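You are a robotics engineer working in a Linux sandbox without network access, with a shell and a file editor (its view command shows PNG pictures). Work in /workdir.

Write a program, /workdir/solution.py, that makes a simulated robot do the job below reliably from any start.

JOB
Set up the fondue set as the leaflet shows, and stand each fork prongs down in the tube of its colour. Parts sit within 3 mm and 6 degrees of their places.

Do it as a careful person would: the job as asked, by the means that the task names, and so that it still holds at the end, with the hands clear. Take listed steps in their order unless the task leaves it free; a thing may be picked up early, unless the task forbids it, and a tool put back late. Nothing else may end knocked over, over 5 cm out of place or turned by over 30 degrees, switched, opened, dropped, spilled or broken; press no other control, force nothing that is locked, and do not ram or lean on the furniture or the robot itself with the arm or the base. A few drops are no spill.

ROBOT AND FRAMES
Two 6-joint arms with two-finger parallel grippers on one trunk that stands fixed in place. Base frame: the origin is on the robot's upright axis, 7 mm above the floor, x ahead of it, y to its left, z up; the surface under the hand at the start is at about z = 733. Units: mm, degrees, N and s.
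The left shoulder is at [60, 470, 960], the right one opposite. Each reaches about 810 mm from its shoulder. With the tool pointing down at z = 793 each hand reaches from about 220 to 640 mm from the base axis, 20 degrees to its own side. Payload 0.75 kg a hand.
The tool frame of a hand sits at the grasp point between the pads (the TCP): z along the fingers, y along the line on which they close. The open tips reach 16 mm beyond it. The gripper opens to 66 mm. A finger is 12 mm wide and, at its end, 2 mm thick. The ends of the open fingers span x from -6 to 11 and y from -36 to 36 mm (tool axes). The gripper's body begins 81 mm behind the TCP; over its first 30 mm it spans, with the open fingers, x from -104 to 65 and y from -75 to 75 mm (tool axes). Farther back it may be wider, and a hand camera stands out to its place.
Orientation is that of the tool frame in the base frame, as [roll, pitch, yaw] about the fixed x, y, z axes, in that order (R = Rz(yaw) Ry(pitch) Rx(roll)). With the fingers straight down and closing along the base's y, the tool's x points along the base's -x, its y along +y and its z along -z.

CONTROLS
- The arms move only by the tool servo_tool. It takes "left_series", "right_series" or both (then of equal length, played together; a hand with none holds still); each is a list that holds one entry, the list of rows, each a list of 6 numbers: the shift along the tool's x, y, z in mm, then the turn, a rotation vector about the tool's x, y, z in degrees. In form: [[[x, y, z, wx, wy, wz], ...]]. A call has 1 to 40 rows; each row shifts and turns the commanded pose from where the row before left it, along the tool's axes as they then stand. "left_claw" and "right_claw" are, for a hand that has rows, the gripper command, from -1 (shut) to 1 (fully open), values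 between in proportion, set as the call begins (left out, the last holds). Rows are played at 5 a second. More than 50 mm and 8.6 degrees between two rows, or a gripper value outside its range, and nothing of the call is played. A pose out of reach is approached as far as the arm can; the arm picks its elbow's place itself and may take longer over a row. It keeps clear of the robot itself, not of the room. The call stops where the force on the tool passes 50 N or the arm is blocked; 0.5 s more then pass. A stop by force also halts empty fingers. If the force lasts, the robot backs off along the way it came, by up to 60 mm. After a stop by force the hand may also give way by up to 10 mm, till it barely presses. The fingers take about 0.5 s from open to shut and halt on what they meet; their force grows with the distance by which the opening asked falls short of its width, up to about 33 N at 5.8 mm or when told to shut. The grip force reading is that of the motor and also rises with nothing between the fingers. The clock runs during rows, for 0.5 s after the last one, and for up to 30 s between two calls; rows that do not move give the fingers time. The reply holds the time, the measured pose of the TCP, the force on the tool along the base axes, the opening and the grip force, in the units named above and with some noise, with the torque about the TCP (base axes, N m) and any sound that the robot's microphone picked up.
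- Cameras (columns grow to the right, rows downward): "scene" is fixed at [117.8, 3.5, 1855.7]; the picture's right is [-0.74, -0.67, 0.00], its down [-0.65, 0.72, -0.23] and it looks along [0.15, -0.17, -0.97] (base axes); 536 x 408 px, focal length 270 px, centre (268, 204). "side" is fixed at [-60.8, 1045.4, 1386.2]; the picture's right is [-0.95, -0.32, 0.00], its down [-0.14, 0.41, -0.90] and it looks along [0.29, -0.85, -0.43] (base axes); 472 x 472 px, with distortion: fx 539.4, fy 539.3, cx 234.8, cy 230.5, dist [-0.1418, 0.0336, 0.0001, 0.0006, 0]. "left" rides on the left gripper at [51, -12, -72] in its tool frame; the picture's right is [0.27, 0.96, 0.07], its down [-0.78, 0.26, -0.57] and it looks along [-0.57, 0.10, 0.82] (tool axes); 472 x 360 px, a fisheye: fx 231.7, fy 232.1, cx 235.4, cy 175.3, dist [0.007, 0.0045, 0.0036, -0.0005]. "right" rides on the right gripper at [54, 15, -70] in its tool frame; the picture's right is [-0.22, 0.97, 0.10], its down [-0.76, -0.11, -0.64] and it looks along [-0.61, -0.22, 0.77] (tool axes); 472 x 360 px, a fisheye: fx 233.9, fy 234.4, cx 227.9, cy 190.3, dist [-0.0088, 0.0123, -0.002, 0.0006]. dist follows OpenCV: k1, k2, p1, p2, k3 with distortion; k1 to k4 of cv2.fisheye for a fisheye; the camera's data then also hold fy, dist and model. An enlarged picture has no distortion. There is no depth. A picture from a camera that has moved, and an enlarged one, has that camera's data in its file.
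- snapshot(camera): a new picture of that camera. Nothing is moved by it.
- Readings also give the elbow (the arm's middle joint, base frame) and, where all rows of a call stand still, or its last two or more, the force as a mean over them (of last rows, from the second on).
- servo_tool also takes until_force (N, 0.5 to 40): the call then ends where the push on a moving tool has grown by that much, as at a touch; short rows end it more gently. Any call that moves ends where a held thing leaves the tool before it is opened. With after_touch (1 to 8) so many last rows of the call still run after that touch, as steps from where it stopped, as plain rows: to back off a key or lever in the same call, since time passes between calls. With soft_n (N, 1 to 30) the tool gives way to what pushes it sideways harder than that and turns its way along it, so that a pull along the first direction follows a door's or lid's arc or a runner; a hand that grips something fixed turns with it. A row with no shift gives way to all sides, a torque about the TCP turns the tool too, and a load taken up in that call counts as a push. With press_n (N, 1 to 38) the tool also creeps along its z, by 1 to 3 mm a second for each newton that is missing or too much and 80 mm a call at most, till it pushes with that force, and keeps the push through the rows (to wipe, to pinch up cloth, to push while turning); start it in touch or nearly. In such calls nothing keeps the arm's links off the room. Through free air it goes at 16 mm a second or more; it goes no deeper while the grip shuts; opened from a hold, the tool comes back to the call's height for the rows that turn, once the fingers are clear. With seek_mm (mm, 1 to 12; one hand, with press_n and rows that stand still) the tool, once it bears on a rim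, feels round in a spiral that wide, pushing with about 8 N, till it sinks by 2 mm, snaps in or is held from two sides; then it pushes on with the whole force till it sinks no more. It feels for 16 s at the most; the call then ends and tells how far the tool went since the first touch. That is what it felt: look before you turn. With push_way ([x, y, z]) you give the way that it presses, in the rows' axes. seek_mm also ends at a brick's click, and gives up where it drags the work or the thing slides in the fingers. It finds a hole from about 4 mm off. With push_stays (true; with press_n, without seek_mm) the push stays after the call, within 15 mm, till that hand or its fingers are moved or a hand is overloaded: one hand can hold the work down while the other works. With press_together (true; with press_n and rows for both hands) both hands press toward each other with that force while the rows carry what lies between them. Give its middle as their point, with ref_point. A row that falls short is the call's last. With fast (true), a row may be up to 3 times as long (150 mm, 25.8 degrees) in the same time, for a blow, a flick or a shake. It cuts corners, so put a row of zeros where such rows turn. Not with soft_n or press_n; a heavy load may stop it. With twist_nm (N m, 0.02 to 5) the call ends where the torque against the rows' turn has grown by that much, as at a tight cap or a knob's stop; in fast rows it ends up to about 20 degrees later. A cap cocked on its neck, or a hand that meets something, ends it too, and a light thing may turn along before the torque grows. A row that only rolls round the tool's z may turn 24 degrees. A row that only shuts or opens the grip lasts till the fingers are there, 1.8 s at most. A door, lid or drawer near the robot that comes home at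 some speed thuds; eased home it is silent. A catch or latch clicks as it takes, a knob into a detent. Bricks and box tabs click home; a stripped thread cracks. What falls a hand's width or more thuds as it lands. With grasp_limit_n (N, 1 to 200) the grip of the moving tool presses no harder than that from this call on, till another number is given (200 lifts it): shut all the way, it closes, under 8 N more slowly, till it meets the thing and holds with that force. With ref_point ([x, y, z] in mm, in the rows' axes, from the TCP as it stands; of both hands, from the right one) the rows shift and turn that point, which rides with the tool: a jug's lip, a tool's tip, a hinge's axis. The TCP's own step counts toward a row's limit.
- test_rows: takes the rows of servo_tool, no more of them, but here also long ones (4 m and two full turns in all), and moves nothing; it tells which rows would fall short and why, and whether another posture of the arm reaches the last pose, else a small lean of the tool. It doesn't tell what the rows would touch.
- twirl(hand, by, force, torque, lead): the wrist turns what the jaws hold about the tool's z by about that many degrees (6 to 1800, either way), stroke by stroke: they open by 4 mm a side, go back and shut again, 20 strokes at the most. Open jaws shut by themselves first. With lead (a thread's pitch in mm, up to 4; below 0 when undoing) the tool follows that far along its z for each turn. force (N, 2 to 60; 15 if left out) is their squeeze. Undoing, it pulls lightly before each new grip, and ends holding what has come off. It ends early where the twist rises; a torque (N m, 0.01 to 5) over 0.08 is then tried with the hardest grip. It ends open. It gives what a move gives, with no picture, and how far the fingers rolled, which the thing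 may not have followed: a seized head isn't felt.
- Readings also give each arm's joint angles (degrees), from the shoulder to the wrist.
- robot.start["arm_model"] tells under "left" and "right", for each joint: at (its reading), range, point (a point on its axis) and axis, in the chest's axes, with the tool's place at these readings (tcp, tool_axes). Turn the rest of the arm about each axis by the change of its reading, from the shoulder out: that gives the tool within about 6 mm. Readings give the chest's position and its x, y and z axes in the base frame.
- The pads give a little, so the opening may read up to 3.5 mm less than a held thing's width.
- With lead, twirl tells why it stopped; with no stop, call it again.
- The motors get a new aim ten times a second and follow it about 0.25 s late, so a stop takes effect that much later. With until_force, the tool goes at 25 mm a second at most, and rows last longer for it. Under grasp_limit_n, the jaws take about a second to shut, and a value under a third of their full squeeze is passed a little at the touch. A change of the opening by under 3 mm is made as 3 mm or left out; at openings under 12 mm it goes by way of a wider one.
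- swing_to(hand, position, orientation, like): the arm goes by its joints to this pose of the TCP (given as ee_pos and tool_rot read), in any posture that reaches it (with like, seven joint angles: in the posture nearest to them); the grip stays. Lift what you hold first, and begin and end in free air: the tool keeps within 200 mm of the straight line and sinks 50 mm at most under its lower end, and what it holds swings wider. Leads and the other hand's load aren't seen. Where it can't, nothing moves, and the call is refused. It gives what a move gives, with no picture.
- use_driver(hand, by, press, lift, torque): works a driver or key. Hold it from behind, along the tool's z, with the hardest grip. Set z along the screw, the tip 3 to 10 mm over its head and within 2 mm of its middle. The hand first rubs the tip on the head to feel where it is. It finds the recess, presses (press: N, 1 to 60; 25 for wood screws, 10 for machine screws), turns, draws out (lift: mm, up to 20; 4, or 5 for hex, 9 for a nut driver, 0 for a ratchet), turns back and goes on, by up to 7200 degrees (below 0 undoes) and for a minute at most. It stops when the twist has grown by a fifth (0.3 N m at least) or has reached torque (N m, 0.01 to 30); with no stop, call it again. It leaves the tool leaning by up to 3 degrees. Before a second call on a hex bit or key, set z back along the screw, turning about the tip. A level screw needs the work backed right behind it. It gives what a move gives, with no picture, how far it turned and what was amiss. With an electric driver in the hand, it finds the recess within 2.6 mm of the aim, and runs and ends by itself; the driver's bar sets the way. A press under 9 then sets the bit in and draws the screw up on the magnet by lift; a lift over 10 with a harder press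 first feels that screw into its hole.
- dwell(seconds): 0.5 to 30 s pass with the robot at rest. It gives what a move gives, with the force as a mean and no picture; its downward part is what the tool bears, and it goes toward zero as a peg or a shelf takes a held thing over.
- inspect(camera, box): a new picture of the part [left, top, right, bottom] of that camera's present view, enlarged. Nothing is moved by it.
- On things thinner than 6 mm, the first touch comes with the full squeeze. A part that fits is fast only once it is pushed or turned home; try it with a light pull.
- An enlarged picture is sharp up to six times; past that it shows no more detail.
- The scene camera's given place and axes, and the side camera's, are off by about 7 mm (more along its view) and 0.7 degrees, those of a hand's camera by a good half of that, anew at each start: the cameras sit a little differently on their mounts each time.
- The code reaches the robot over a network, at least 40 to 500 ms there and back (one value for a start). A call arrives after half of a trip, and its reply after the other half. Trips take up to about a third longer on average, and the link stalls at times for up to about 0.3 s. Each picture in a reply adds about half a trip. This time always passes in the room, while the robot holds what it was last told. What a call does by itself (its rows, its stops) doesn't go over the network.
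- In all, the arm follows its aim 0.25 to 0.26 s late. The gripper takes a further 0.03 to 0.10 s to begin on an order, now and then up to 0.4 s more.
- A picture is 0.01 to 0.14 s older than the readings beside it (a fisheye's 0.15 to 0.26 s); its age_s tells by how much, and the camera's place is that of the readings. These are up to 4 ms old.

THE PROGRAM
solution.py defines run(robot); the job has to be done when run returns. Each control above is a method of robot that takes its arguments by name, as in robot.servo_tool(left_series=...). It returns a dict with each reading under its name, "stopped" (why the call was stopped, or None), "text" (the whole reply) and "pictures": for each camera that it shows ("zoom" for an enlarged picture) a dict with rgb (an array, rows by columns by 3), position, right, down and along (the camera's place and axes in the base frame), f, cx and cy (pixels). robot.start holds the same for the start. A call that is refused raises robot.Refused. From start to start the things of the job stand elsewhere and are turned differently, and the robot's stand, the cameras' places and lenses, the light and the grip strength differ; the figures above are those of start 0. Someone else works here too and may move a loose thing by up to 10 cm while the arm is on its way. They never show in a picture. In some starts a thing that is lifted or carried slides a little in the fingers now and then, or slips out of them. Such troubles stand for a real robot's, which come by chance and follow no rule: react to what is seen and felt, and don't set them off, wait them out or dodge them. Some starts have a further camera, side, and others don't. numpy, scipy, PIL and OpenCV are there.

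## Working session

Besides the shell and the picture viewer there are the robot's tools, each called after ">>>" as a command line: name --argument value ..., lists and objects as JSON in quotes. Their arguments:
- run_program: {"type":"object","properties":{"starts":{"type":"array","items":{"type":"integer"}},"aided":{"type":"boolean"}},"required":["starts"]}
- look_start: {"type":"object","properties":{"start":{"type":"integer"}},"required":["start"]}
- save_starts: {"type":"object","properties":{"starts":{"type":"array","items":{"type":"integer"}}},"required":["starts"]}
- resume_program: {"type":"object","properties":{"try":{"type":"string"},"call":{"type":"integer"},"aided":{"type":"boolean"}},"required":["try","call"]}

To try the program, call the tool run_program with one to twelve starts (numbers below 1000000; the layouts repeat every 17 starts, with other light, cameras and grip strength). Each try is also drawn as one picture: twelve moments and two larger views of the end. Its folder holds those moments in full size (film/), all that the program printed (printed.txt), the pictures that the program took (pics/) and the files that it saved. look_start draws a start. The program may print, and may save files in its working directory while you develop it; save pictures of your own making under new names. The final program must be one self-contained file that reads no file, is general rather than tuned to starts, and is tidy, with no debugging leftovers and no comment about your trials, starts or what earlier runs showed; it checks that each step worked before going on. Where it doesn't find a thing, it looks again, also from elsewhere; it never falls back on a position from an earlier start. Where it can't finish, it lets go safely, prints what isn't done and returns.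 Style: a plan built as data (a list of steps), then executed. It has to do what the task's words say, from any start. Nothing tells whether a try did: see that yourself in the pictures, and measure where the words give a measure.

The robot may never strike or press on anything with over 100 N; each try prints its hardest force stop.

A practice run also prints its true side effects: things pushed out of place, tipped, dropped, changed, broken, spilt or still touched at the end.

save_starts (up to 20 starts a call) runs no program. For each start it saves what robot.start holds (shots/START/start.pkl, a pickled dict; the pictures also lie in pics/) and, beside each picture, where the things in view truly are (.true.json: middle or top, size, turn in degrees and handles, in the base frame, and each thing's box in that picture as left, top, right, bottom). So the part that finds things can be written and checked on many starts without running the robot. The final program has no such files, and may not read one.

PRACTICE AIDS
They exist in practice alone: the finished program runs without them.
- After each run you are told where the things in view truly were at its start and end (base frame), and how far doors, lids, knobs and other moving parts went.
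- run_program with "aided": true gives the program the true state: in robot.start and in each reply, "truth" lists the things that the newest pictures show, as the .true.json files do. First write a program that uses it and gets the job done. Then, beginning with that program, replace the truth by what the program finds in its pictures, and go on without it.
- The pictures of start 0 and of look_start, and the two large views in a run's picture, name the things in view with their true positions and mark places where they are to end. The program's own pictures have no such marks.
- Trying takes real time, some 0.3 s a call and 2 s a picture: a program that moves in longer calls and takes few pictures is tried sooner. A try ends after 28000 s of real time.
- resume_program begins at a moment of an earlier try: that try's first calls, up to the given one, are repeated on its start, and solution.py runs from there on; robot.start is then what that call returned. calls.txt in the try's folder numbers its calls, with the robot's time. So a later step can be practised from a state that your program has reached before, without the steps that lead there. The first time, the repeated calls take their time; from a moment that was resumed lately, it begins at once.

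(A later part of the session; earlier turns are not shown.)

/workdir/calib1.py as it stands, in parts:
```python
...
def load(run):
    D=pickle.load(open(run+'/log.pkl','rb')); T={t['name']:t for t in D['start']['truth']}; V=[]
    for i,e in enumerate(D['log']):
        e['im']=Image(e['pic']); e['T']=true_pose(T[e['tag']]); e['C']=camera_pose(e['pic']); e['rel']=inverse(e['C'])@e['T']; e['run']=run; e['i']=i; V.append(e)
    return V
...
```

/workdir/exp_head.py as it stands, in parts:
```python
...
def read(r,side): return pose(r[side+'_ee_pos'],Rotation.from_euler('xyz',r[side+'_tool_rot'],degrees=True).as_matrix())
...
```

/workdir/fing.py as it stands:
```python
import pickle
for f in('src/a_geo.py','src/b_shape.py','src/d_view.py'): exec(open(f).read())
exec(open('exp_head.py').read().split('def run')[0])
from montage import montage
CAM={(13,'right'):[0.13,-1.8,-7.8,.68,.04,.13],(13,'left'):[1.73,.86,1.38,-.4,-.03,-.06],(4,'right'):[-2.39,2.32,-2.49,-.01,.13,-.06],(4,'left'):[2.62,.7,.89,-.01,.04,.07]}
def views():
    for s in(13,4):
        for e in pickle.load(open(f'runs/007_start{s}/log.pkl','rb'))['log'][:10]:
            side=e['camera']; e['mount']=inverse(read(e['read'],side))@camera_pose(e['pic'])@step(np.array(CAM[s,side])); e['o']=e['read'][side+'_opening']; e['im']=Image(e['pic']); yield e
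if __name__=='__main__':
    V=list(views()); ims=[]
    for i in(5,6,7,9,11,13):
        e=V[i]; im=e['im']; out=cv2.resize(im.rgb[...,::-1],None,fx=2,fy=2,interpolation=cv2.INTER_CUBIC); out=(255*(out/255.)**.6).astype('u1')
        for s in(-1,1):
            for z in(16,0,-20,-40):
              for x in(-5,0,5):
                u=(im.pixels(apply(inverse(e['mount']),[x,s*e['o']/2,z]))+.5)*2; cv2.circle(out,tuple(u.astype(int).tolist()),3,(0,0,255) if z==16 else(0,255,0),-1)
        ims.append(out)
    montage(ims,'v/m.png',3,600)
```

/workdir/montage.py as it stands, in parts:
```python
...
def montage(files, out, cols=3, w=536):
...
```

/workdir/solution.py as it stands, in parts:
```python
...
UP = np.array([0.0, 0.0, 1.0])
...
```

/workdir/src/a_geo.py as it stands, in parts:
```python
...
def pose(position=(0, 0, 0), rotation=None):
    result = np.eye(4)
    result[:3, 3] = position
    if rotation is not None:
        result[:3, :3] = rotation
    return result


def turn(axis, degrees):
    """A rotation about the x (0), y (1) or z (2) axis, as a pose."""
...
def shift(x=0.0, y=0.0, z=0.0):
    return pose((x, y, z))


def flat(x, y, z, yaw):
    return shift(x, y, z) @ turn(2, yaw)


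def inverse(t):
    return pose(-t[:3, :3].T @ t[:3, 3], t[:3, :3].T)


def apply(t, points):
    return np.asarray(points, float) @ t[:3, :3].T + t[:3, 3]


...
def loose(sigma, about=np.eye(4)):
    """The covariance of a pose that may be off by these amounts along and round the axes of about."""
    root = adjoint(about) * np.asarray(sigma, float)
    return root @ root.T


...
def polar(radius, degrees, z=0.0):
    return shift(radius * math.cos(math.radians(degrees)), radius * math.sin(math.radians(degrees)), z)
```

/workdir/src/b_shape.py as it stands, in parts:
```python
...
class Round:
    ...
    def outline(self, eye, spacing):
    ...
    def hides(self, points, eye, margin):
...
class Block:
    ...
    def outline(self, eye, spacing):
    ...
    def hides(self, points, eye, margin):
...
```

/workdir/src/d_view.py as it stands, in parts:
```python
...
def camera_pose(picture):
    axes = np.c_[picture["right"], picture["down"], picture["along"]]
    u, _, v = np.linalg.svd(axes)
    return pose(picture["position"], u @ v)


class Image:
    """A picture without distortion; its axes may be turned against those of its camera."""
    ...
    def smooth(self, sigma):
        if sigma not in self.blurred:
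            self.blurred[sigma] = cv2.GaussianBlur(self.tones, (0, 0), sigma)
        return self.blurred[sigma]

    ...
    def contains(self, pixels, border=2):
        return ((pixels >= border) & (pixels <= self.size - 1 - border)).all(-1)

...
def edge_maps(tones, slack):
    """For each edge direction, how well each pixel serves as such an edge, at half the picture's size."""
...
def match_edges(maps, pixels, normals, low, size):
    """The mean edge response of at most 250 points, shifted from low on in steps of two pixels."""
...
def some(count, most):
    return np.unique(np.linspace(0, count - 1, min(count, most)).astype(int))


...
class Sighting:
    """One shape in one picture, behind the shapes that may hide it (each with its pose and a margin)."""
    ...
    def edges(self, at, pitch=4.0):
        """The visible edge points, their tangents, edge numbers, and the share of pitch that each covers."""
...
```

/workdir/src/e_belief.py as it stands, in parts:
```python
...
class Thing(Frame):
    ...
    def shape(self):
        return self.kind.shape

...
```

```bash
cd /workdir && cat exp2.py fing2.py truth.py calib7.py montage.py; python3 truth.py | head -60
```

```text
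def tiles(robot, sc):
    eye=campose(sc); h,w=sc['rgb'].shape[:2]
    grid=np.array([[x,y,735] for x in range(130,821,30) for y in range(-740,601,30)],float)
    d=apply(inverse(eye),grid); u=d[:,:2]/d[:,2:]*sc['f']+[sc['cx'],sc['cy']]
    u=u[((u>0)&(u<[w,h])).all(1)]
    size=np.array([w,h])*max(1/5.5,sc['f']/np.median(d[:,2]))
    lo,hi=u.min(0),u.max(0); n=np.ceil((hi-lo-0.06*size)/(0.94*size)).astype(int); out=[]
    for x in np.linspace(lo[0],hi[0]-size[0],n[0]):
        for y in np.linspace(lo[1],hi[1]-size[1],n[1]):
            c=np.array([x,y])
            if ((u>c+.03*size)&(u<c+.97*size)).all(1).any(): out.append(robot.inspect(camera='scene',box=[*c.tolist(),*(c+size).tolist()])['pictures']['zoom'])
    return out
def run(robot):
    st=robot.start; log=[]; rng=np.random.default_rng(int(st['left_ee_pos'][0]*10)); cmd={}
    for side,s in(('left',1),('right',-1)):
        t=flat(230,s*680,1080,s*50)@turn(1,180); swing(robot,side,t); cmd[side]=ik(t,side)
    T=tiles(robot,st['pictures']['scene'])
    def go(goal,tag,rest=0):
        rows={}; n=max(int(np.abs(goal[s]-cmd[s]).max()/1.5)+1 for s in goal)
        for s in goal:
            P=[fk(cmd[s]+(goal[s]-cmd[s])*k/n,s) for k in range(n+1)]
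            rows[s+'_series']=[[unstep(inverse(a)@b).tolist() for a,b in zip(P,P[1:])]+[[0]*6]*rest]; cmd[s]=goal[s].copy()
        for i in range(0,n+rest,40): r=robot.servo_tool(**{k:[v[0][i:i+40]] for k,v in rows.items()})
        log.append(dict(tag=tag,cmd={s:cmd[s].copy() for s in cmd},r={k:v for k,v in r.items() if k not in('pictures','text')}))
    for k in range(4):
        base={}
        for side,s in(('left',1),('right',-1)):
            while 1:
                t=shift(*shoulder(side))@turn(2,-s*rng.uniform(-10,15))@shift(rng.uniform(280,560),0,rng.uniform(-30,30))@turn(2,rng.uniform(-50,50))@turn(1,180-rng.uniform(0,45))
                q=ik(t,side)
                if q is not None and q[4]>25 and q[2]>35 and np.abs(q-cmd[side]).max()<110: break
            base[side]=q
        go(base,'far'); go(base,'rest')
        d={s:rng.choice([-1,1],6) for s in base}
        go({s:cmd[s]+2.9*d[s] for s in base},'big'); go({s:cmd[s]+2*d[s] for s in base},'big')
        for i in range(8): go({s:cmd[s]+[.03,.06,.1,.2][k]*d[s] for s in base},'on')
        for i in range(14): go({s:cmd[s]-np.array([.07,.25,.12,.15,.1,.15])*d[s] for s in base},'back')
        go({s:cmd[s]-2*d[s] for s in base},'big'); go(cmd,'rest',5)
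    pickle.dump(dict(start=dict(st),tiles=T,log=log),open('log.pkl','wb'))
    print(len(T),T[0]['f'])
from fing import *
from scipy.optimize import least_squares
np.set_printoptions(precision=2,suppress=True,linewidth=200)
V=[e for e in views() if e['o']>5]
def sh(p,o):
    S=[]
    for s in(-1,1):
        y=lambda a,b:(s*(o/2+a),s*(o/2+b))
        S.append(Wedge((p[0],p[1],p[2],*y(p[3],p[4])),(-30,p[5],p[6],*y(p[7],p[8])),((0,4),(1,5),(2,6),(0,1))))
    return Shape(*S)
p=np.array([16,-2.7,8.7,0,1.5,-16,22,3.5,18.]); p0=p.copy(); sig=np.array([.5,1,1,.5,1,3,3,1,4])
def pts(p,o): 
    return np.array([[w.corners[a]+t*(w.corners[b]-w.corners[a]) for t in np.linspace(.05,.95,24)] for w in sh(p,o).solids for a,b in w.edges]).reshape(-1,3),np.array([[unit(w.corners[b]-w.corners[a])]*24 for w in sh(p,o).solids for a,b in w.edges]).reshape(-1,3)
for s in(10,8,6,4,3,2,1.5,1.5,1.2,1.2):
    A=[];b=[];sc=[]
    for e in V:
        at=inverse(e['mount']); P,T=pts(p,e['o']); im=e['im']; ok=~sh(p,e['o']).hides(P,e['mount'][:3,3])&im.contains(im.pixels(apply(at,P)))
        u=im.pixels(apply(at,P[ok])); n=im.normals(apply(at,P[ok]),T[ok]@at[:3,:3].T)[0]; d,st=im.edges_across(u,n,2.5*s+1,1.0)
        J=np.array([((im.pixels(apply(at,pts(p+.01*k,e['o'])[0][ok]))-u)*n).sum(1)/.01 for k in np.eye(9)]).T
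        w=st*np.exp(-.5*(d/s)**2); sc.append(w.max(1).mean()); w/=w.sum(1,keepdims=True)+.15; W=w.sum(1)+1e-9; A.append(J*np.sqrt(W)[:,None]/s); b.append((w*d).sum(1)/np.sqrt(W)/s)
    A=np.vstack(A); b=np.concatenate(b); p=p+np.linalg.solve(A.T@A+np.diag(1/sig**2),A.T@b+(p0-p)/sig**2)
print(p,np.array(sc))
ims=[]
for i in(4,5,7,8,10,13):
    e=V[i]; im=e['im']; out=cv2.resize(im.rgb[...,::-1],None,fx=2,fy=2,interpolation=cv2.INTER_CUBIC); out=(255*(out/255.)**.6).astype('u1')
    S=Sighting(im,sh(p,e['o'])); at=inverse(e['mount'])
    for u in (im.pixels(apply(at,S.edges(at,8)[0]))+.5)*2: cv2.circle(out,tuple(u.astype(int).tolist()),2,(0,0,255),-1)
    ims.append(out)
montage(ims,'v/m.png',3,500)
for e in V:
    at=inverse(e['mount']); C=loose((3,3,5,.5,.5,.5),e['mount']); f=Sighting(e['im'],sh(p,e['o'])).fit(at@step(np.array([2,-3,4,.3,-.3,.2])),C)
    print(e['camera'],e['o'],'%.2f'%f.score,unstep(inverse(at)@f.at),np.sqrt(np.diag(np.linalg.inv(np.linalg.inv(C)+f.information))))
import json,glob,numpy as np
def things(s):
    T={}
    for f in sorted(glob.glob(f'shots/{s}/pics/*.true.json')):
        for t in json.load(open(f))['things']: T.setdefault((t['name'],tuple(t['centre'])),t)
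    return list(T.values())
if __name__=='__main__':
    L=np.array([60,470]);R=np.array([60,-470]); n=lambda a:int(np.linalg.norm(a))
    for s in range(17):
        T={t['name']:t for t in things(s)}
        c=np.array(T['slate slab']['centre'][:2]);a=np.radians(T['slate slab']['yaw']);M=np.array([[np.cos(a),-np.sin(a)],[np.sin(a),np.cos(a)]])
        seat=c+M@[-45,0]; tubes=[c+M@[110,y] for y in(-63,63)]
        g=lambda k:np.array(T[k]['centre'][:2])
        print(s,'yaw',T['slate slab']['yaw'],'seat L/R',n(seat-L),n(seat-R),'tubes L',[n(t-L) for t in tubes],'R',[n(t-R) for t in tubes],'ring',n(g('iron ring')-L),n(g('iron ring')-R),'pot R',n(g('small caquelon')-R),'cup',n(g('burner cup')-L),n(g('burner cup')-R),'cover',n(g('burner cover')-L),n(g('burner cover')-R),'legs',n(g('leg block')-R))
import pickle,sys
for f in('src/a_geo.py',): exec(open(f).read())
exec(open('exp_head.py').read().split('def run')[0])
from scipy.optimize import least_squares
np.set_printoptions(precision=2,suppress=True,linewidth=200)
O=pickle.load(open('v/obs.pkl','rb'))
def frames(q,side):
    a=pose(shoulder(side))@turn(2,q[0]); b=a@turn(1,q[1]+UPPER_BEND); c=b@shift(z=UPPER)@turn(1,q[2]-UPPER_BEND); d=c@shift(z=FORE)@turn(2,q[3]); e=d@turn(1,q[4]); f=e@turn(2,q[5])
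    return [a,b,c,d,e,f],[2,1,1,2,1,2]
def grav(q,side):
    F,ax=frames(q,side); m=[(1,apply(F[1],[0,0,200]),.8),(2,apply(F[2],[0,0,150]),.6),(5,apply(F[5],[-10,0,75]),.8)]
    return np.array([sum(np.cross(p-F[j][:3,3],[0,0,-9.81*k])@F[j][:3,ax[j]]/1000 for l,p,k in m if l>=j) for j in range(6)])
def fit(st,side,sig,show=False,tags=None):
    E=[o for o in O if o['start']==st and o['side']==side and (tags is None or o['tag'] in tags)]
    names=sorted({o['tag'] for o in E})
    for o in E:
        o['g']=grav(o['q'],side); o['W']=np.linalg.cholesky(np.linalg.inv(np.linalg.inv(o['H']+np.eye(6)*1e-3)+np.diag([.3]*3+[.1]*3)**2)).T
        o['mount']=inverse(o['tool'])@o['C']; o['fix']=inverse(fk(o['q'],side))@o['tool']; o['lag']=ik(o['cmd'],side)-o['q'] if ik(o['cmd'],side) is not None else np.zeros(6)
    keys=list(sig); sg=np.concatenate([np.array(sig[k],float) for k in keys]+[np.tile([.4,.4,.4,.5],len(names))]); 
    def parts(x):
        x=x*sg; P={}; i=0
        for k in keys: P[k]=x[i:i+len(sig[k])]; i+=len(sig[k])
        P['obj']=dict(zip(names,x[i:].reshape(-1,4))); return P
    def toolof(P,o):
        q=o['q']+P['dq']+P.get('comp',0)*o['g']+P.get('gain',0)*(o['q']-[0,10,80,0,60,0])/100+P.get('sgn',0)*np.tanh(o['g']/.03)+P.get('lag',0)*o['lag']
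        sh=pose(shoulder(side))
        return sh@step(P.get('base',np.zeros(6)))@inverse(sh)@fk(q,side)@o['fix']
    def errs(P):
        r=[]
        for o in E:
            cam=toolof(P,o)@o['mount']@step(P['cam']); d=P['obj'][o['tag']]
            r.append(unstep(inverse(o['rel'])@inverse(cam)@o['T']@flat(*d)))
        return np.array(r)
    def res(x):
        r=errs(parts(x)); w=np.array([o['W']@a for o,a in zip(E,r)])
        return np.r_[(w/(1+(w**2).sum(1,keepdims=True)/60)**.25).ravel(),x]
    s=least_squares(res,np.zeros(len(sg))); P=parts(s.x); r=errs(P); sd=parts(np.sqrt(np.diag(np.linalg.inv(s.jac.T@s.jac))))
    sl=np.array([o['tag']=='slate slab' for o in E])
    print(st,side,len(E),'cost %.0f'%(2*s.cost),'slab rms',np.sqrt((r[sl]**2).mean(0)),'other',np.sqrt((r[~sl]**2).mean(0))[:3])
    if show:
        for k in keys: print('   ',k,P[k],'+-',sd[k])
    if show>1:
        for o,a in zip(E,r): print(o['run'],o['tag'][:8],np.round(o['q']).astype(int),a,o['lag'])
base=dict(dq=[3]*6,cam=[4]*3+[.5]*3)
if __name__=='__main__':
  for name,ex in[('plain',{}),('base shift',dict(base=[15]*3+[1e-3]*3)),('base',dict(base=[15]*3+[1]*3)),('comp',dict(base=[15]*3+[1e-3]*3,comp=[1]*6)),('gain',dict(base=[15]*3+[1e-3]*3,gain=[2]*6)),('sgn',dict(base=[15]*3+[1e-3]*3,sgn=[1]*6)),('lag',dict(base=[15]*3+[1e-3]*3,lag=[1]*6))]:
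    print(name)
    for st in('13','4'):
        for side in('right','left'): fit(st,side,{**base,**ex})
import sys, cv2, numpy as np
def montage(files, out, cols=3, w=536):
    ims=[]
    for f in files:
        im=cv2.imread(f) if isinstance(f,str) else f
        s=w/im.shape[1]
        im=cv2.resize(im,None,fx=s,fy=s,interpolation=cv2.INTER_CUBIC if s>1 else cv2.INTER_AREA)
        if isinstance(f,str): cv2.putText(im,'/'.join(f.split('/')[-3:]).replace('/pics','')[-34:],(3,14),0,0.45,(0,255,255),1)
        ims.append(im)
    h=max(i.shape[0] for i in ims)
    rows=(len(ims)+cols-1)//cols
    M=np.zeros((rows*h,cols*w,3),np.uint8)
    for k,i in enumerate(ims):
        r,c=divmod(k,cols); M[r*h:r*h+i.shape[0],c*w:c*w+i.shape[1]]=i[:,:w]
    cv2.imwrite(out,M)
if __name__=='__main__':
    montage(sys.argv[4:], sys.argv[1], int(sys.argv[2]), int(sys.argv[3]))
0 yaw 60.0 seat L/R 755 482 tubes L [753, 633] R [649, 611] ring 481 782 pot R 425 cup 627 381 cover 485 547 legs 183
1 yaw -78.0 seat L/R 697 646 tubes L [807, 862] R [524, 645] ring 580 843 pot R 536 cup 695 449 cover 556 535 legs 316
2 yaw -77.0 seat L/R 708 650 tubes L [820, 874] R [532, 654] ring 569 802 pot R 590 cup 676 433 cover 513 595 legs 365
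3 yaw 177.0 seat L/R 774 651 tubes L [622, 722] R [587, 493] ring 533 858 pot R 475 cup 582 470 cover 478 603 legs 253
4 yaw -113.0 seat L/R 791 562 tubes L [831, 929] R [400, 489] ring 617 765 pot R 443 cup 717 388 cover 568 535 legs 232
5 yaw -85.0 seat L/R 700 621 tubes L [800, 863] R [486, 601] ring 558 858 pot R 477 cup 630 423 cover 501 577 legs 283
6 yaw -83.0 seat L/R 662 683 tubes L [756, 823] R [544, 656] ring 590 895 pot R 586 cup 620 480 cover 449 621 legs 408
7 yaw -107.0 seat L/R 830 684 tubes L [864, 965] R [530, 629] ring 677 857 pot R 535 cup 734 505 cover 612 600 legs 364
8 yaw -84.0 seat L/R 696 659 tubes L [792, 858] R [524, 639] ring 560 857 pot R 544 cup 592 487 cover 534 605 legs 282
9 yaw -38.0 seat L/R 746 552 tubes L [913, 884] R [555, 665] ring 650 747 pot R 493 cup 707 389 cover 562 513 legs 229
10 yaw -91.0 seat L/R 757 662 tubes L [836, 914] R [524, 637] ring 660 819 pot R 657 cup 688 424 cover 581 532 legs 408
11 yaw -89.0 seat L/R 740 695 tubes L [818, 896] R [556, 669] ring 535 869 pot R 530 cup 740 472 cover 600 529 legs 337
12 yaw -89.0 seat L/R 759 664 tubes L [842, 917] R [530, 645] ring 578 794 pot R 509 cup 680 453 cover 555 555 legs 305
13 yaw -106.0 seat L/R 764 663 tubes L [803, 901] R [504, 597] ring 662 861 pot R 497 cup 682 499 cover 538 614 legs 350
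14 yaw -168.0 seat L/R 733 672 tubes L [603, 720] R [577, 506] ring 530 782 pot R 551 cup 883 596 cover 504 531 legs 328
15 yaw -91.0 seat L/R 682 683 tubes L [756, 836] R [534, 639] ring 541 915 pot R 557 cup 431 675 cover 604 575 legs 358
16 yaw -108.0 seat L/R 749 633 tubes L [789, 886] R [471, 559] ring 630 851 pot R 500 cup 657 466 cover 541 594 legs 276
```

View /workdir/v/leaf.png

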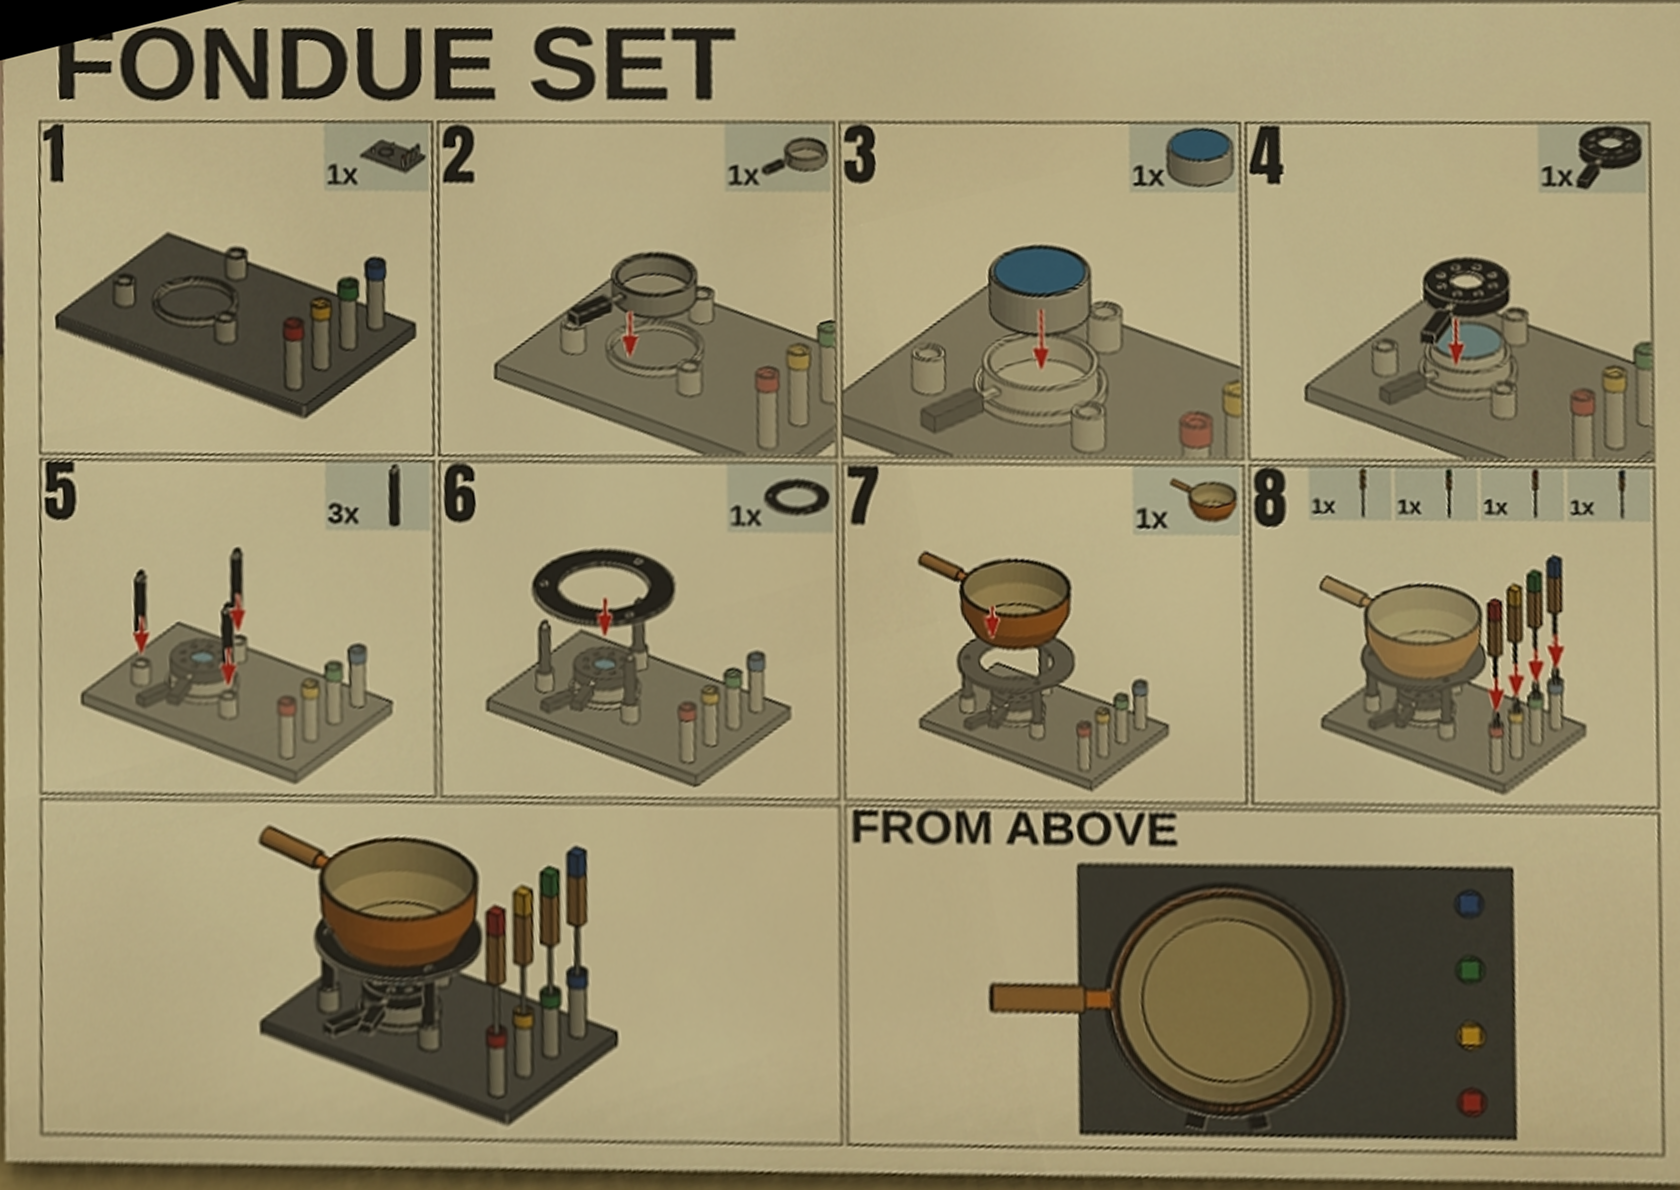

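View /workdir/start0/pics/000_scene.png

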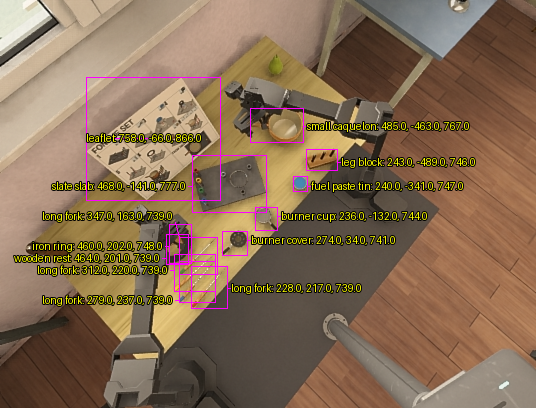

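```bash
cd /workdir && cat > dev.py <<'EOF'
import glob,pickle,sys,time,json
for f in sorted(glob.glob('/workdir/src/*.py')): exec(compile(open(f).read(),f,'exec'))
from montage import montage
np.set_printoptions(precision=2,suppress=True,linewidth=200)
EOF
python3 - <<'EOF'
import time
t=time.time()
exec(open('dev.py').read())
print(time.time()-t)
for k in (SLAB,CUP,TIN,COVER,LEG,RING,POT,FORK,BLOCK,REST,LEAFLET): print(k.name,len(k.points),len(k.grasps))
d=pickle.load(open('runs/009_start7/log.pkl','rb'))
print(d['start'].keys())
for t in d['start']['truth']: print(t)
print({k:(v if k!='rgb' else v.shape) for k,v in d['tiles'][0].items()})
print({k:(v if k!='rgb' else v.shape) for k,v in d['start']['pictures']['scene'].items()})
print({k:(v if k!='rgb' else v.shape) for k,v in d['start']['pictures']['left'].items()})
for s in range(17):
    p=pickle.load(open(f'shots/{s}/start.pkl','rb'))['pictures']['scene']; print(s,np.round(p['position']),p['along'],p['f'],p['rgb'].shape,p.get('dist'),p.get('model'))
EOF
cat fing.py shapes_dev.py
```

```text
0.408998966217041
slab 1080 0
burner cup 186 180
fuel tin 124 18
burner cover 211 144
stove leg 93 20
iron ring 290 540
caquelon 494 342
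fork 156 56
leg block 156 0
wooden rest 336 0
leaflet 826 0
dict_keys(['stopped', 'text', 'clock', 'left_ee_pos', 'left_tool_rot', 'left_wrist_force', 'left_moment', 'left_opening', 'left_grip_force', 'left_joint angles', 'left_elbow', 'right_ee_pos', 'right_tool_rot', 'right_wrist_force', 'right_moment', 'right_opening', 'right_grip_force', 'right_joint angles', 'right_elbow', 'chest position', 'chest axes', 'truth', 'pictures', 'arm_model'])
{'name': 'slate slab', 'centre': [634.0, -161.0, 782.0], 'size': [280.0, 180.0, 87.0], 'yaw': -107.0, 'tilt': 0, 'foot_top_z': [739.0, 826.0]}
{'name': 'burner cup', 'centre': [452.0, -151.0, 750.0], 'size': [68.0, 122.0, 22.0], 'yaw': -100.0, 'tilt': 0, 'foot_top_z': [739.0, 761.0]}
{'name': 'fuel paste tin', 'centre': [441.0, -282.0, 753.0], 'size': [59.0, 59.0, 28.0], 'yaw': -127.0, 'tilt': 0, 'foot_top_z': [739.0, 767.0]}
{'name': 'burner cover', 'centre': [443.0, -8.0, 746.0], 'size': [68.0, 122.0, 15.0], 'yaw': 160.0, 'tilt': 0, 'foot_top_z': [739.0, 754.0]}
{'name': 'stove leg', 'centre': [404.0, -379.0, 788.0], 'size': [12.0, 12.0, 89.0], 'yaw': -172.0, 'tilt': 0, 'foot_top_z': [744.0, 833.0]}
{'name': 'stove leg', 'centre': [421.0, -418.0, 788.0], 'size': [12.0, 12.0, 89.0], 'yaw': -131.0, 'tilt': 0, 'foot_top_z': [744.0, 833.0]}
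{'name': 'stove leg', 'centre': [438.0, -456.0, 788.0], 'size': [12.0, 12.0, 89.0], 'yaw': -89.0, 'tilt': 0, 'foot_top_z': [744.0, 833.0]}
{'name': 'iron ring', 'centre': [656.0, 147.0, 753.0], 'size': [156.0, 156.0, 5.0], 'yaw': 92.0, 'tilt': 0, 'foot_top_z': [751.0, 756.0]}
{'name': 'small caquelon', 'centre': [594.0, -505.0, 772.0], 'size': [227.0, 144.0, 67.0], 'yaw': 93.0, 'tilt': 0, 'foot_top_z': [739.0, 806.0]}
{'name': 'long fork', 'centre': [456.0, 189.0, 745.0], 'size': [12.0, 12.0, 205.0], 'yaw': -103.0, 'tilt': 90, 'foot_top_z': [739.0, 751.0]}
{'name': 'long fork', 'centre': [500.0, 160.0, 745.0], 'size': [12.0, 12.0, 205.0], 'yaw': -94.0, 'tilt': 90, 'foot_top_z': [739.0, 751.0]}
{'name': 'long fork', 'centre': [534.0, 99.0, 745.0], 'size': [12.0, 12.0, 205.0], 'yaw': -92.0, 'tilt': 90, 'foot_top_z': [739.0, 751.0]}
{'name': 'long fork', 'centre': [412.0, 184.0, 745.0], 'size': [12.0, 12.0, 205.0], 'yaw': -91.0, 'tilt': 90, 'foot_top_z': [739.0, 751.0]}
{'name': 'leg block', 'centre': [421.0, -418.0, 751.0], 'size': [124.0, 52.0, 25.0], 'yaw': -67.0, 'tilt': 0, 'foot_top_z': [739.0, 764.0]}
{'position': array([ 394.2, -462.5, 1800.6]), 'right': array([ 0.91, -0.42,  0.  ]), 'down': array([-0.4 , -0.87, -0.3 ]), 'along': array([ 0.12,  0.27, -0.96]), 'f': 1130.3, 'cx': 601.3, 'cy': 636.3, 'age_s': 0.12, 'rgb': (408, 536, 3)}
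{'position': array([ 394.2, -462.5, 1800.6]), 'right': array([ 0.91, -0.42,  0.  ]), 'down': array([-0.4 , -0.87, -0.3 ]), 'along': array([ 0.12,  0.27, -0.96]), 'f': 360.2, 'cx': 268.0, 'cy': 204.0, 'age_s': 0.122, 'rgb': (408, 536, 3)}
{'position': array([ 224.1,   68. , 1120. ]), 'right': array([-0.3 ,  0.95,  0.03]), 'down': array([0.78, 0.23, 0.58]), 'along': array([ 0.54,  0.2 , -0.82]), 'f': 241.9, 'cx': 221.8, 'cy': 176.8, 'fy': 242.4, 'dist': array([-0.01,  0.01,  0.  , -0.  ]), 'model': 'fisheye', 'age_s': 0.208, 'rgb': (360, 472, 3)}
0 [ 118.    4. 1856.] [ 0.15 -0.17 -0.97] 270.5 (408, 536, 3) None None
1 [ 157. -343. 1807.] [ 0.19  0.28 -0.94] 433.4 (408, 536, 3) None None
2 [ 309. -230. 1837.] [ 0.05  0.18 -0.98] 325.8 (408, 536, 3) None None
3 [  14.  102. 1788.] [ 0.24 -0.16 -0.96] 329.8 (408, 536, 3) None None
4 [ 289.  -28. 1865.] [ 0.13 -0.09 -0.99] 419.2 (408, 536, 3) None None
5 [ 434. -199. 1873.] [-0.01  0.16 -0.99] 321.1 (408, 536, 3) None None
6 [ 164. -356. 2140.] [ 0.14  0.21 -0.97] 515.7 (408, 536, 3) None None
7 [ 394. -462. 1801.] [ 0.12  0.27 -0.96] 360.2 (408, 536, 3) None None
8 [ 121. -242. 1862.] [ 0.2   0.22 -0.95] 465.7 (408, 536, 3) None None
9 [ 123. -381. 1833.] [ 0.14  0.2  -0.97] 352.4 (408, 536, 3) None None
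10 [ 302.  159. 1795.] [ 0.13 -0.27 -0.95] 363.0 (408, 536, 3) None None
11 [ -13. -203. 2136.] [ 0.34  0.14 -0.93] 560.5 (408, 536, 3) None None
12 [ 294.  -41. 1885.] [ 0.15 -0.11 -0.98] 271.1 (408, 536, 3) None None
13 [ 151.  -62. 2237.] [ 0.24  0.02 -0.97] 560.5 (408, 536, 3) None None
14 [ 232.  -12. 1859.] [ 0.09 -0.08 -0.99] 320.6 (408, 536, 3) None None
15 [ 266. -124. 1868.] [ 0.12  0.13 -0.98] 435.5 (408, 536, 3) None None
16 [ 296. -325. 1820.] [ 0.08  0.2  -0.98] 421.7 (408, 536, 3) None None
import pickle
for f in('src/a_geo.py','src/b_shape.py','src/d_view.py'): exec(open(f).read())
exec(open('exp_head.py').read().split('def run')[0])
from montage import montage
CAM={(13,'right'):[0.13,-1.8,-7.8,.68,.04,.13],(13,'left'):[1.73,.86,1.38,-.4,-.03,-.06],(4,'right'):[-2.39,2.32,-2.49,-.01,.13,-.06],(4,'left'):[2.62,.7,.89,-.01,.04,.07]}
def views():
    for s in(13,4):
        for e in pickle.load(open(f'runs/007_start{s}/log.pkl','rb'))['log'][:10]:
            side=e['camera']; e['mount']=inverse(read(e['read'],side))@camera_pose(e['pic'])@step(np.array(CAM[s,side])); e['o']=e['read'][side+'_opening']; e['im']=Image(e['pic']); yield e
if __name__=='__main__':
    V=list(views()); ims=[]
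    for i in(5,6,7,9,11,13):
        e=V[i]; im=e['im']; out=cv2.resize(im.rgb[...,::-1],None,fx=2,fy=2,interpolation=cv2.INTER_CUBIC); out=(255*(out/255.)**.6).astype('u1')
        for s in(-1,1):
            for z in(16,0,-20,-40):
              for x in(-5,0,5):
                u=(im.pixels(apply(inverse(e['mount']),[x,s*e['o']/2,z]))+.5)*2; cv2.circle(out,tuple(u.astype(int).tolist()),3,(0,0,255) if z==16 else(0,255,0),-1)
        ims.append(out)
    montage(ims,'v/m.png',3,600)
I4=np.eye(4)
P0=dict(sl_h=12,seat_x=-45,seat_r=38.5,seat_in=35.3,seat_h=6,so_R=66,so_r=10,so_in=6.5,so_h=20,tu_x=112,tu_y=22.5,tu_Y=67.5,tu_r=8,tu_in=5.5,col_r=9.5,col_z=73,tu_top=87,
 cup_in=30.5,cup_h=22,cs_z=16,cs_t=1.5,cs_w=3,cg_0=50,cg_z=16,cg_t=5,cg_w=6,
 cv_h=13,cv_in=13,cv_R=22,cv_r=3.4,vs_z=10,vs_t=1.5,vs_w=3,vg_0=50,vg_z=10,vg_t=5,vg_w=6,
 tin_r=29.5,tin_h=28,tin_b=27.3,
 leg_sh=80,pin_r=3.2,pin_z=85.5,pin_t=1.5,leg_r=6,leg_top=89,
 rg_in=49,rg_R=66,rg_r=4,
 pot_h=60,pot_r=72,pot_in=68.5,pot_b=50,pot_m=66,pot_mz=22,pot_u=71,pot_uz=42,ph_z=50,ph_a=7,ph_r=9,ph_0=20,ph_1=84,pn_r=6,
 fk_cap=180,fk_w=125,fk_r=2,fk_p=40,fk_f=2)
def make(P):
    g=type('g',(),P); S={}
    S['slate slab']=Shape(Block((-140,-90,0),(140,90,g.sl_h)),
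        Round(shift(g.seat_x),g.sl_h,g.sl_h+g.seat_h,g.seat_r,bore=g.seat_in,edges='top bore'),
        *[Round(shift(g.seat_x)@polar(g.so_R,a),g.sl_h,g.sl_h+g.so_h,g.so_r,bore=g.so_in,edges='top bore flank') for a in(90,210,330)],
        *[s for y in(-g.tu_Y,-g.tu_y,g.tu_y,g.tu_Y) for s in(Round(shift(g.tu_x,y),g.sl_h,g.col_z,g.tu_r,edges='flank'),Round(shift(g.tu_x,y),g.col_z,g.tu_top,g.col_r,bore=g.tu_in))])
    S['burner cup']=Shape(Round(I4,0,g.cup_h,34,bore=g.cup_in),Block((-g.cs_w,-g.cg_0,g.cs_z-g.cs_t),(g.cs_w,-34,g.cs_z+g.cs_t)),Block((-g.cg_w,-88,g.cg_z-g.cg_t),(g.cg_w,-g.cg_0,g.cg_z+g.cg_t),fillet=2))
    S['burner cover']=Shape(Round(I4,0,g.cv_h,34,edges='top bottom flank'),Round(I4,g.cv_h-1,g.cv_h,g.cv_in,edges='top'),*[Round(polar(g.cv_R,a),g.cv_h-1,g.cv_h,g.cv_r,edges='top') for a in range(0,360,45)],
        Block((-g.vs_w,-g.vg_0,g.vs_z-g.vs_t),(g.vs_w,-34,g.vs_z+g.vs_t)),Block((-g.vg_w,-88,g.vg_z-g.vg_t),(g.vg_w,-g.vg_0,g.vg_z+g.vg_t),fillet=2))
    S['fuel paste tin']=Shape(Round(I4,0,g.tin_h,g.tin_r),Round(I4,g.tin_h-1,g.tin_h,g.tin_b,edges='top'))
    leg=lambda at:[Round(at,0,g.leg_sh,g.leg_r),Round(at,g.leg_sh,g.pin_z,g.pin_r,edges='flank'),Round(at,g.pin_z,g.leg_top,g.pin_r,g.pin_t,edges='top flank')]
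    S['leg block']=Shape(Block((-62,-26,0),(62,26,25),fillet=0),*[s for x in(-42,0,42) for s in leg(shift(x,0,5))])
    S['iron ring']=Shape(Round(I4,0,5,78,bore=g.rg_in),*[Round(polar(g.rg_R,a),4,5,g.rg_r,edges='top') for a in(90,210,330)])
    h=shift(-70,0,g.ph_z)@turn(1,-90+g.ph_a)
    S['small caquelon']=Shape(Round(I4,0,g.pot_mz,g.pot_b,g.pot_m,edges='bottom flank'),Round(I4,g.pot_mz,g.pot_uz,g.pot_m,g.pot_u,edges='flank'),Round(I4,g.pot_uz,g.pot_h,g.pot_u,g.pot_r,bore=g.pot_in,edges='top bore flank'),
        Round(h,0,g.ph_0,g.pn_r,edges='flank'),Round(h,g.ph_0,g.ph_1,g.ph_r))
    S['long fork']=Shape(Block((-6,-6,g.fk_cap),(6,6,205),fillet=g.fk_f),Block((-6,-6,g.fk_w),(6,6,g.fk_cap),fillet=g.fk_f),Round(I4,g.fk_p,g.fk_w,g.fk_r,edges='flank'))
    return S
```

```bash
cd /workdir && cat > src/f_top.py <<'EOF'


# ---------------------------------------------------------------------------
# The table from above: where each kind of thing may lie
# ---------------------------------------------------------------------------

AREA = np.array([[130.0, -740.0], [820.0, 600.0]])      # the part of the table that the arms reach
DOWNWARD = turn(0, 180)


def tile_boxes(picture, height):
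    """Boxes of the overhead picture that cover the table at about a pixel per millimetre."""
    grid = np.stack(np.meshgrid(*(np.arange(a, b + 1, 30) for a, b in AREA.T), [height]), -1).reshape(-1, 3)
    seen, whole = apply(inverse(camera_pose(picture)), grid), Image(picture)
    pixels = whole.pixels(seen)
    pixels = pixels[whole.contains(pixels, 0)]
    size = whole.size * max(1 / 5.5, whole.f / np.median(seen[:, 2]))
    low, high = pixels.min(0), pixels.max(0)
    counts = np.ceil((high - low - 0.06 * size) / (0.94 * size)).astype(int)
    corners = itertools.product(*map(np.linspace, low, high - size, counts))
    return [[*map(float, corner), *map(float, corner + size)] for corner in map(np.array, corners)
            if (np.abs(pixels - corner - size / 2) < 0.47 * size).all(1).any()]


def join_tiles(whole, tiles, eye, height):
    """One picture from the place of the camera that looks straight down."""
    f, (x, y) = eye[2, 3] - height, eye[:2, 3]
    cx, cy = x - AREA[0, 0], AREA[1, 1] - y
    size = (int(AREA[1, 0] - AREA[0, 0]) + 300, int(AREA[1, 1] - AREA[0, 1]))
    turned = pose(rotation=eye[:3, :3].T @ DOWNWARD[:3, :3])
    rays = turned[:3, :3] @ np.linalg.inv([[f, 0, cx - 0.5], [0, f, cy - 0.5], [0, 0, 1]])
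    total = np.full((size[1], size[0], 4), 1e-9, np.float32)
    for picture in [whole, *tiles]:
        rows, columns = (np.minimum(np.arange(n), np.arange(n)[::-1]) for n in picture["rgb"].shape[:2])
        weight = np.clip((np.minimum.outer(rows, columns) - 1) / 12, 0, 1) * (1e-4 if picture is whole else 1)
        lens = np.array([[picture["f"], 0, picture["cx"] - 0.5], [0, picture["f"], picture["cy"] - 0.5], [0, 0, 1]])
        layers = np.dstack([picture["rgb"] * weight[..., None], weight]).astype(np.float32)
        total += cv2.warpPerspective(layers, lens @ rays, size, flags=cv2.INTER_LINEAR | cv2.WARP_INVERSE_MAP)
    rgb = np.clip(total[..., :3] / total[..., 3:] + 0.5, 0, 255).astype(np.uint8)
    return Image(dict(rgb=rgb, f=f, cx=cx, cy=cy), turned)


class TopSearch:
    """Slides and turns the level edges of a shape over the table, each at its own height."""

    def __init__(self, image):
        self.image, self.maps = image, edge_maps(image.smooth(0.9), 2)
        self.corner = shift(AREA[0, 0], AREA[1, 1]) @ DOWNWARD
        self.size = tuple(((AREA[1] - AREA[0]) // 2).astype(int).tolist())

    def level_maps(self, table, height):
        plane = (table @ shift(z=height) @ self.corner)[:3, [0, 1, 3]] * [2, 2, 1]
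        lens = np.c_[np.eye(2) * self.image.f, self.image.centre] / 2
        warp, size = np.r_[lens, [UP]] @ plane, (self.size[0] + 60, self.size[1])
        return [cv2.warpPerspective(m, warp, size, flags=cv2.INTER_LINEAR | cv2.WARP_INVERSE_MAP) for m in self.maps]

    @staticmethod
    def template(shape, rest):
        back = inverse(rest)
        eyes = [apply(back, polar(r, a, 5000)[:3, 3]) for r, a in ((1, 0), (900, 10), (900, 130), (900, 250))]
        points, tangents, _ = shape.outline(eyes[0], 3.0)
        keep = ~np.any([shape.hides(points, eye) for eye in eyes], 0)
        points, tangents = apply(rest, points[keep]), tangents[keep] @ rest[:3, :3].T
        level = np.flatnonzero(np.abs(tangents[:, 2]) < 0.3)
        level = level[some(len(level), 200)]
        return points[level], tangents[level]

    def candidates(self, table, shape, rest, yaws, taken, count):
        """The best poses on the table (given in the picture's axes), apart from the places taken."""
        points, tangents = self.template(shape, rest)
        levels = np.round(points[:, 2] / 7)
        groups = [(levels == n, self.level_maps(table, points[levels == n, 2].mean())) for n in np.unique(levels)]
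        cells = apply(self.corner, np.stack(np.meshgrid(*map(np.arange, self.size), [0]), -1)[:, :, 0] * 2)
        free = ~taken(cells.reshape(-1, 3)).reshape(cells.shape[:2])
        middle = apply(rest, shape.middle)
        best, best_yaw = np.zeros(free.shape, np.float32), np.zeros(free.shape)
        for yaw in yaws:
            spin = (DOWNWARD @ turn(2, yaw))[:3, :3]
            pixels, normals = (points - middle) @ spin[:2].T, tangents @ spin[[1, 0]].T * [-1, 1]
            response = sum(match_edges(maps, pixels[g], normals[g], 0, self.size) * np.float32(g.mean())
                           for g, maps in groups)
            best_yaw[response > best] = yaw
            best = np.maximum(best, response)
        best *= free
        found = []
        for _ in range(count):
            row, column = np.unravel_index(best.argmax(), best.shape)
            found.append(flat(*cells[row, column], best_yaw[row, column]) @ shift(-middle[0], -middle[1]) @ rest)
            cv2.circle(best, (int(column), int(row)), 5, 0.0, -1)
        return found
EOF
cat > t_top.py <<'EOF'
exec(open('dev.py').read())
NAMES={'slate slab':SLAB,'burner cup':CUP,'fuel paste tin':TIN,'burner cover':COVER,'iron ring':RING,'small caquelon':POT,'long fork':FORK,'leg block':BLOCK,'leaflet':LEAFLET,'wooden rest':REST}
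ims=[]
for s in (7,9,14,15):
    d=pickle.load(open(f'runs/009_start{s}/log.pkl','rb')); sc=d['start']['pictures']['scene']; eye=camera_pose(sc)
    t=time.time(); im=join_tiles(sc,d['tiles'],eye,735); S=TopSearch(im); print(s,len(tile_boxes(sc,735)),len(d['tiles']),time.time()-t)
    table=inverse(eye@im.turned)@shift(z=735); out=im.rgb[...,::-1].copy()
    for k in (LEAFLET,SLAB,POT,RING,BLOCK,COVER,CUP,TIN,FORK):
        t=time.time(); st=max(2,200/k.shape.radius)
        yaws=np.arange(0,k.period if k is not FORK else 360,st) if k.period else [0]
        C=S.candidates(table,k.shape,k.rests[0],yaws,lambda p:np.zeros(len(p),bool),8 if k is FORK else 3)
        t1=time.time()-t; R=[]
        for c in C:
            cov=loose((3,3,8,.5,.5,st if k.period else 0),inverse(k.rests[0])@shift(*apply(k.rests[0],k.shape.middle)))
            f=Sighting(im,k.shape).fit(table@c,cov); R.append((f.score,f))
        print(' ',k.name,'%.1f %.1f'%(t1,time.time()-t-t1),[('%.2f'%sc_,np.round(apply(inverse(table)@f.at,k.shape.middle)[:3]).astype(int).tolist()) for sc_,f in R])
        for _,f in sorted(R,key=lambda a:-a[0])[:4 if k is FORK else 1]:
            for u in im.pixels(apply(f.at,Sighting(im,k.shape).edges(f.at,5)[0])): cv2.circle(out,tuple(np.round(u).astype(int).tolist()),1,(0,0,255),-1)
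    ims.append(np.ascontiguousarray(np.rot90(out)))
montage(ims,'v/m.png',2,1000)
EOF
python3 t_top.py
```

```text
7 12 12 0.3565976619720459
  leaflet 1.1 0.8 [('0.19', [302, 31, 100]), ('0.20', [302, 46, 103]), ('0.19', [301, 16, 99])]
  slab 1.3 0.8 [('0.71', [633, -167, 17]), ('0.71', [633, -167, 18]), ('0.71', [633, -167, 17])]
  caquelon 1.1 0.5 [('0.68', [586, -476, 58]), ('0.57', [575, -466, 58]), ('0.59', [590, -455, 60])]
  iron ring 0.3 0.5 [('0.82', [660, 151, 17]), ('0.41', [602, -465, -8]), ('0.77', [659, 150, 19])]
  leg block 0.2 0.4 [('0.59', [420, -415, 15]), ('0.44', [386, 156, 26]), ('0.43', [385, 140, 21])]
  burner cover 0.8 0.5 [('0.85', [442, -13, 10]), ('0.70', [420, -37, 10]), ('0.72', [430, -46, 9])]
  burner cup 0.8 0.4 [('0.75', [468, -150, 8]), ('0.46', [440, -19, 7]), ('0.57', [478, -163, 7])]
  fuel tin 0.0 0.4 [('0.78', [441, -278, 12]), ('0.52', [477, -160, 34]), ('0.49', [478, -158, 25])]
  fork 0.6 1.1 [('0.57', [415, 190, 8]), ('0.63', [458, 196, 6]), ('0.43', [814, -308, 6]), ('0.43', [816, -326, 6]), ('0.66', [538, 102, 7]), ('0.43', [812, -288, 7]), ('0.27', [566, 566, 7]), ('0.30', [709, 554, 11])]
9 12 12 0.33160400390625
  leaflet 1.1 0.7 [('0.67', [668, -132, 98]), ('0.67', [666, -150, 100]), ('0.68', [666, -162, 100])]
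  slab 1.3 0.8 [('0.65', [531, -169, 1]), ('0.65', [531, -169, 1]), ('0.23', [496, -83, 1])]
  caquelon 1.1 0.5 [('0.70', [536, -505, 46]), ('0.60', [542, -485, 47]), ('0.59', [528, -494, 47])]
  iron ring 0.3 0.5 [('0.81', [566, 70, 1]), ('0.36', [572, -504, -6]), ('0.75', [565, 69, 4])]
  leg block 0.2 0.4 [('0.62', [277, -476, 4]), ('0.49', [198, -29, 1]), ('0.45', [198, 22, 16])]
  burner cover 0.8 0.5 [('0.78', [314, -19, -2]), ('0.64', [302, -12, -2]), ('0.64', [330, 9, -1])]
  burner cup 0.7 0.5 [('0.62', [314, -200, -13]), ('0.50', [313, -16, 6]), ('0.51', [307, -223, -5])]
  fuel tin 0.0 0.4 [('0.65', [268, -351, 2]), ('0.36', [749, -221, 16]), ('0.52', [302, -218, 39])]
  fork 0.6 1.2 [('0.35', [718, -188, 4]), ('0.37', [721, -164, 5]), ('0.36', [722, -150, 4]), ('0.35', [718, -176, 4]), ('0.36', [721, -138, 7]), ('0.30', [721, -126, 1]), ('0.39', [718, -200, 8]), ('0.40', [718, -114, 5])]
14 11 11 0.3023214340209961
  leaflet 1.1 0.7 [('0.64', [768, -76, 103]), ('0.52', [770, -85, 103]), ('0.64', [768, -76, 103])]
  slab 1.3 0.8 [('0.66', [536, -50, 9]), ('0.66', [536, -50, 9]), ('0.29', [621, -78, 22])]
  caquelon 1.1 0.5 [('0.71', [592, -394, 50]), ('0.60', [588, -375, 50]), ('0.59', [578, -379, 50])]
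  iron ring 0.3 0.4 [('0.80', [508, 184, 13]), ('0.43', [613, -414, 0]), ('0.80', [507, 183, 14])]
  leg block 0.2 0.4 [('0.63', [351, -300, 4]), ('0.31', [809, 488, 16]), ('0.40', [728, 70, 24])]
  burner cover 0.7 0.5 [('0.84', [282, 32, 1]), ('0.71', [291, 63, 2]), ('0.70', [266, 60, 3])]
  burner cup 0.7 0.4 [('0.82', [594, -221, 4]), ('0.65', [590, -232, 4]), ('0.51', [280, 38, 17])]
  fuel tin 0.0 0.4 [('0.73', [343, -97, 2]), ('0.49', [574, -217, 33]), ('0.42', [748, -175, 14])]
  fork 0.6 1.0 [('0.46', [719, -140, 5]), ('0.47', [718, -116, 4]), ('0.46', [719, -128, 4]), ('0.46', [717, -104, 7]), ('0.44', [721, -216, 6]), ('0.47', [719, -152, 7]), ('0.55', [307, 246, -7]), ('0.45', [716, -92, 8])]
15 9 9 0.2163851261138916
  leaflet 1.1 0.7 [('0.26', [351, 193, 90]), ('0.24', [354, 160, 94]), ('0.25', [351, 178, 104])]
  slab 1.2 0.7 [('0.65', [557, -49, 1]), ('0.65', [557, -49, 1]), ('0.65', [557, -49, 2])]
  caquelon 1.0 0.5 [('0.58', [584, -359, 49]), ('0.52', [578, -379, 50]), ('0.51', [571, -362, 49])]
  iron ring 0.3 0.5 [('0.81', [572, 293, 3]), ('0.28', [599, -384, -2]), ('0.80', [571, 292, 5])]
  leg block 0.2 0.4 [('0.71', [408, -378, 3]), ('0.71', [408, -377, 5]), ('0.71', [408, -378, 1])]
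  burner cover 0.8 0.5 [('0.78', [417, -25, -4]), ('0.66', [426, -57, -2]), ('0.66', [404, -28, -3])]
  burner cup 0.8 0.4 [('0.71', [343, 131, -4]), ('0.49', [416, -32, 1]), ('0.54', [346, 109, -4])]
  fuel tin 0.0 0.4 [('0.68', [379, -202, 1]), ('0.44', [340, 112, 38]), ('0.24', [549, -2, 30])]
  fork 0.6 1.1 [('0.64', [430, 374, -1]), ('0.64', [390, 306, 3]), ('0.58', [359, 330, -2]), ('0.60', [279, 362, -3]), ('0.41', [801, -96, 8]), ('0.39', [798, -66, 7]), ('0.43', [800, -82, 8]), ('0.40', [796, -56, 8])]
```

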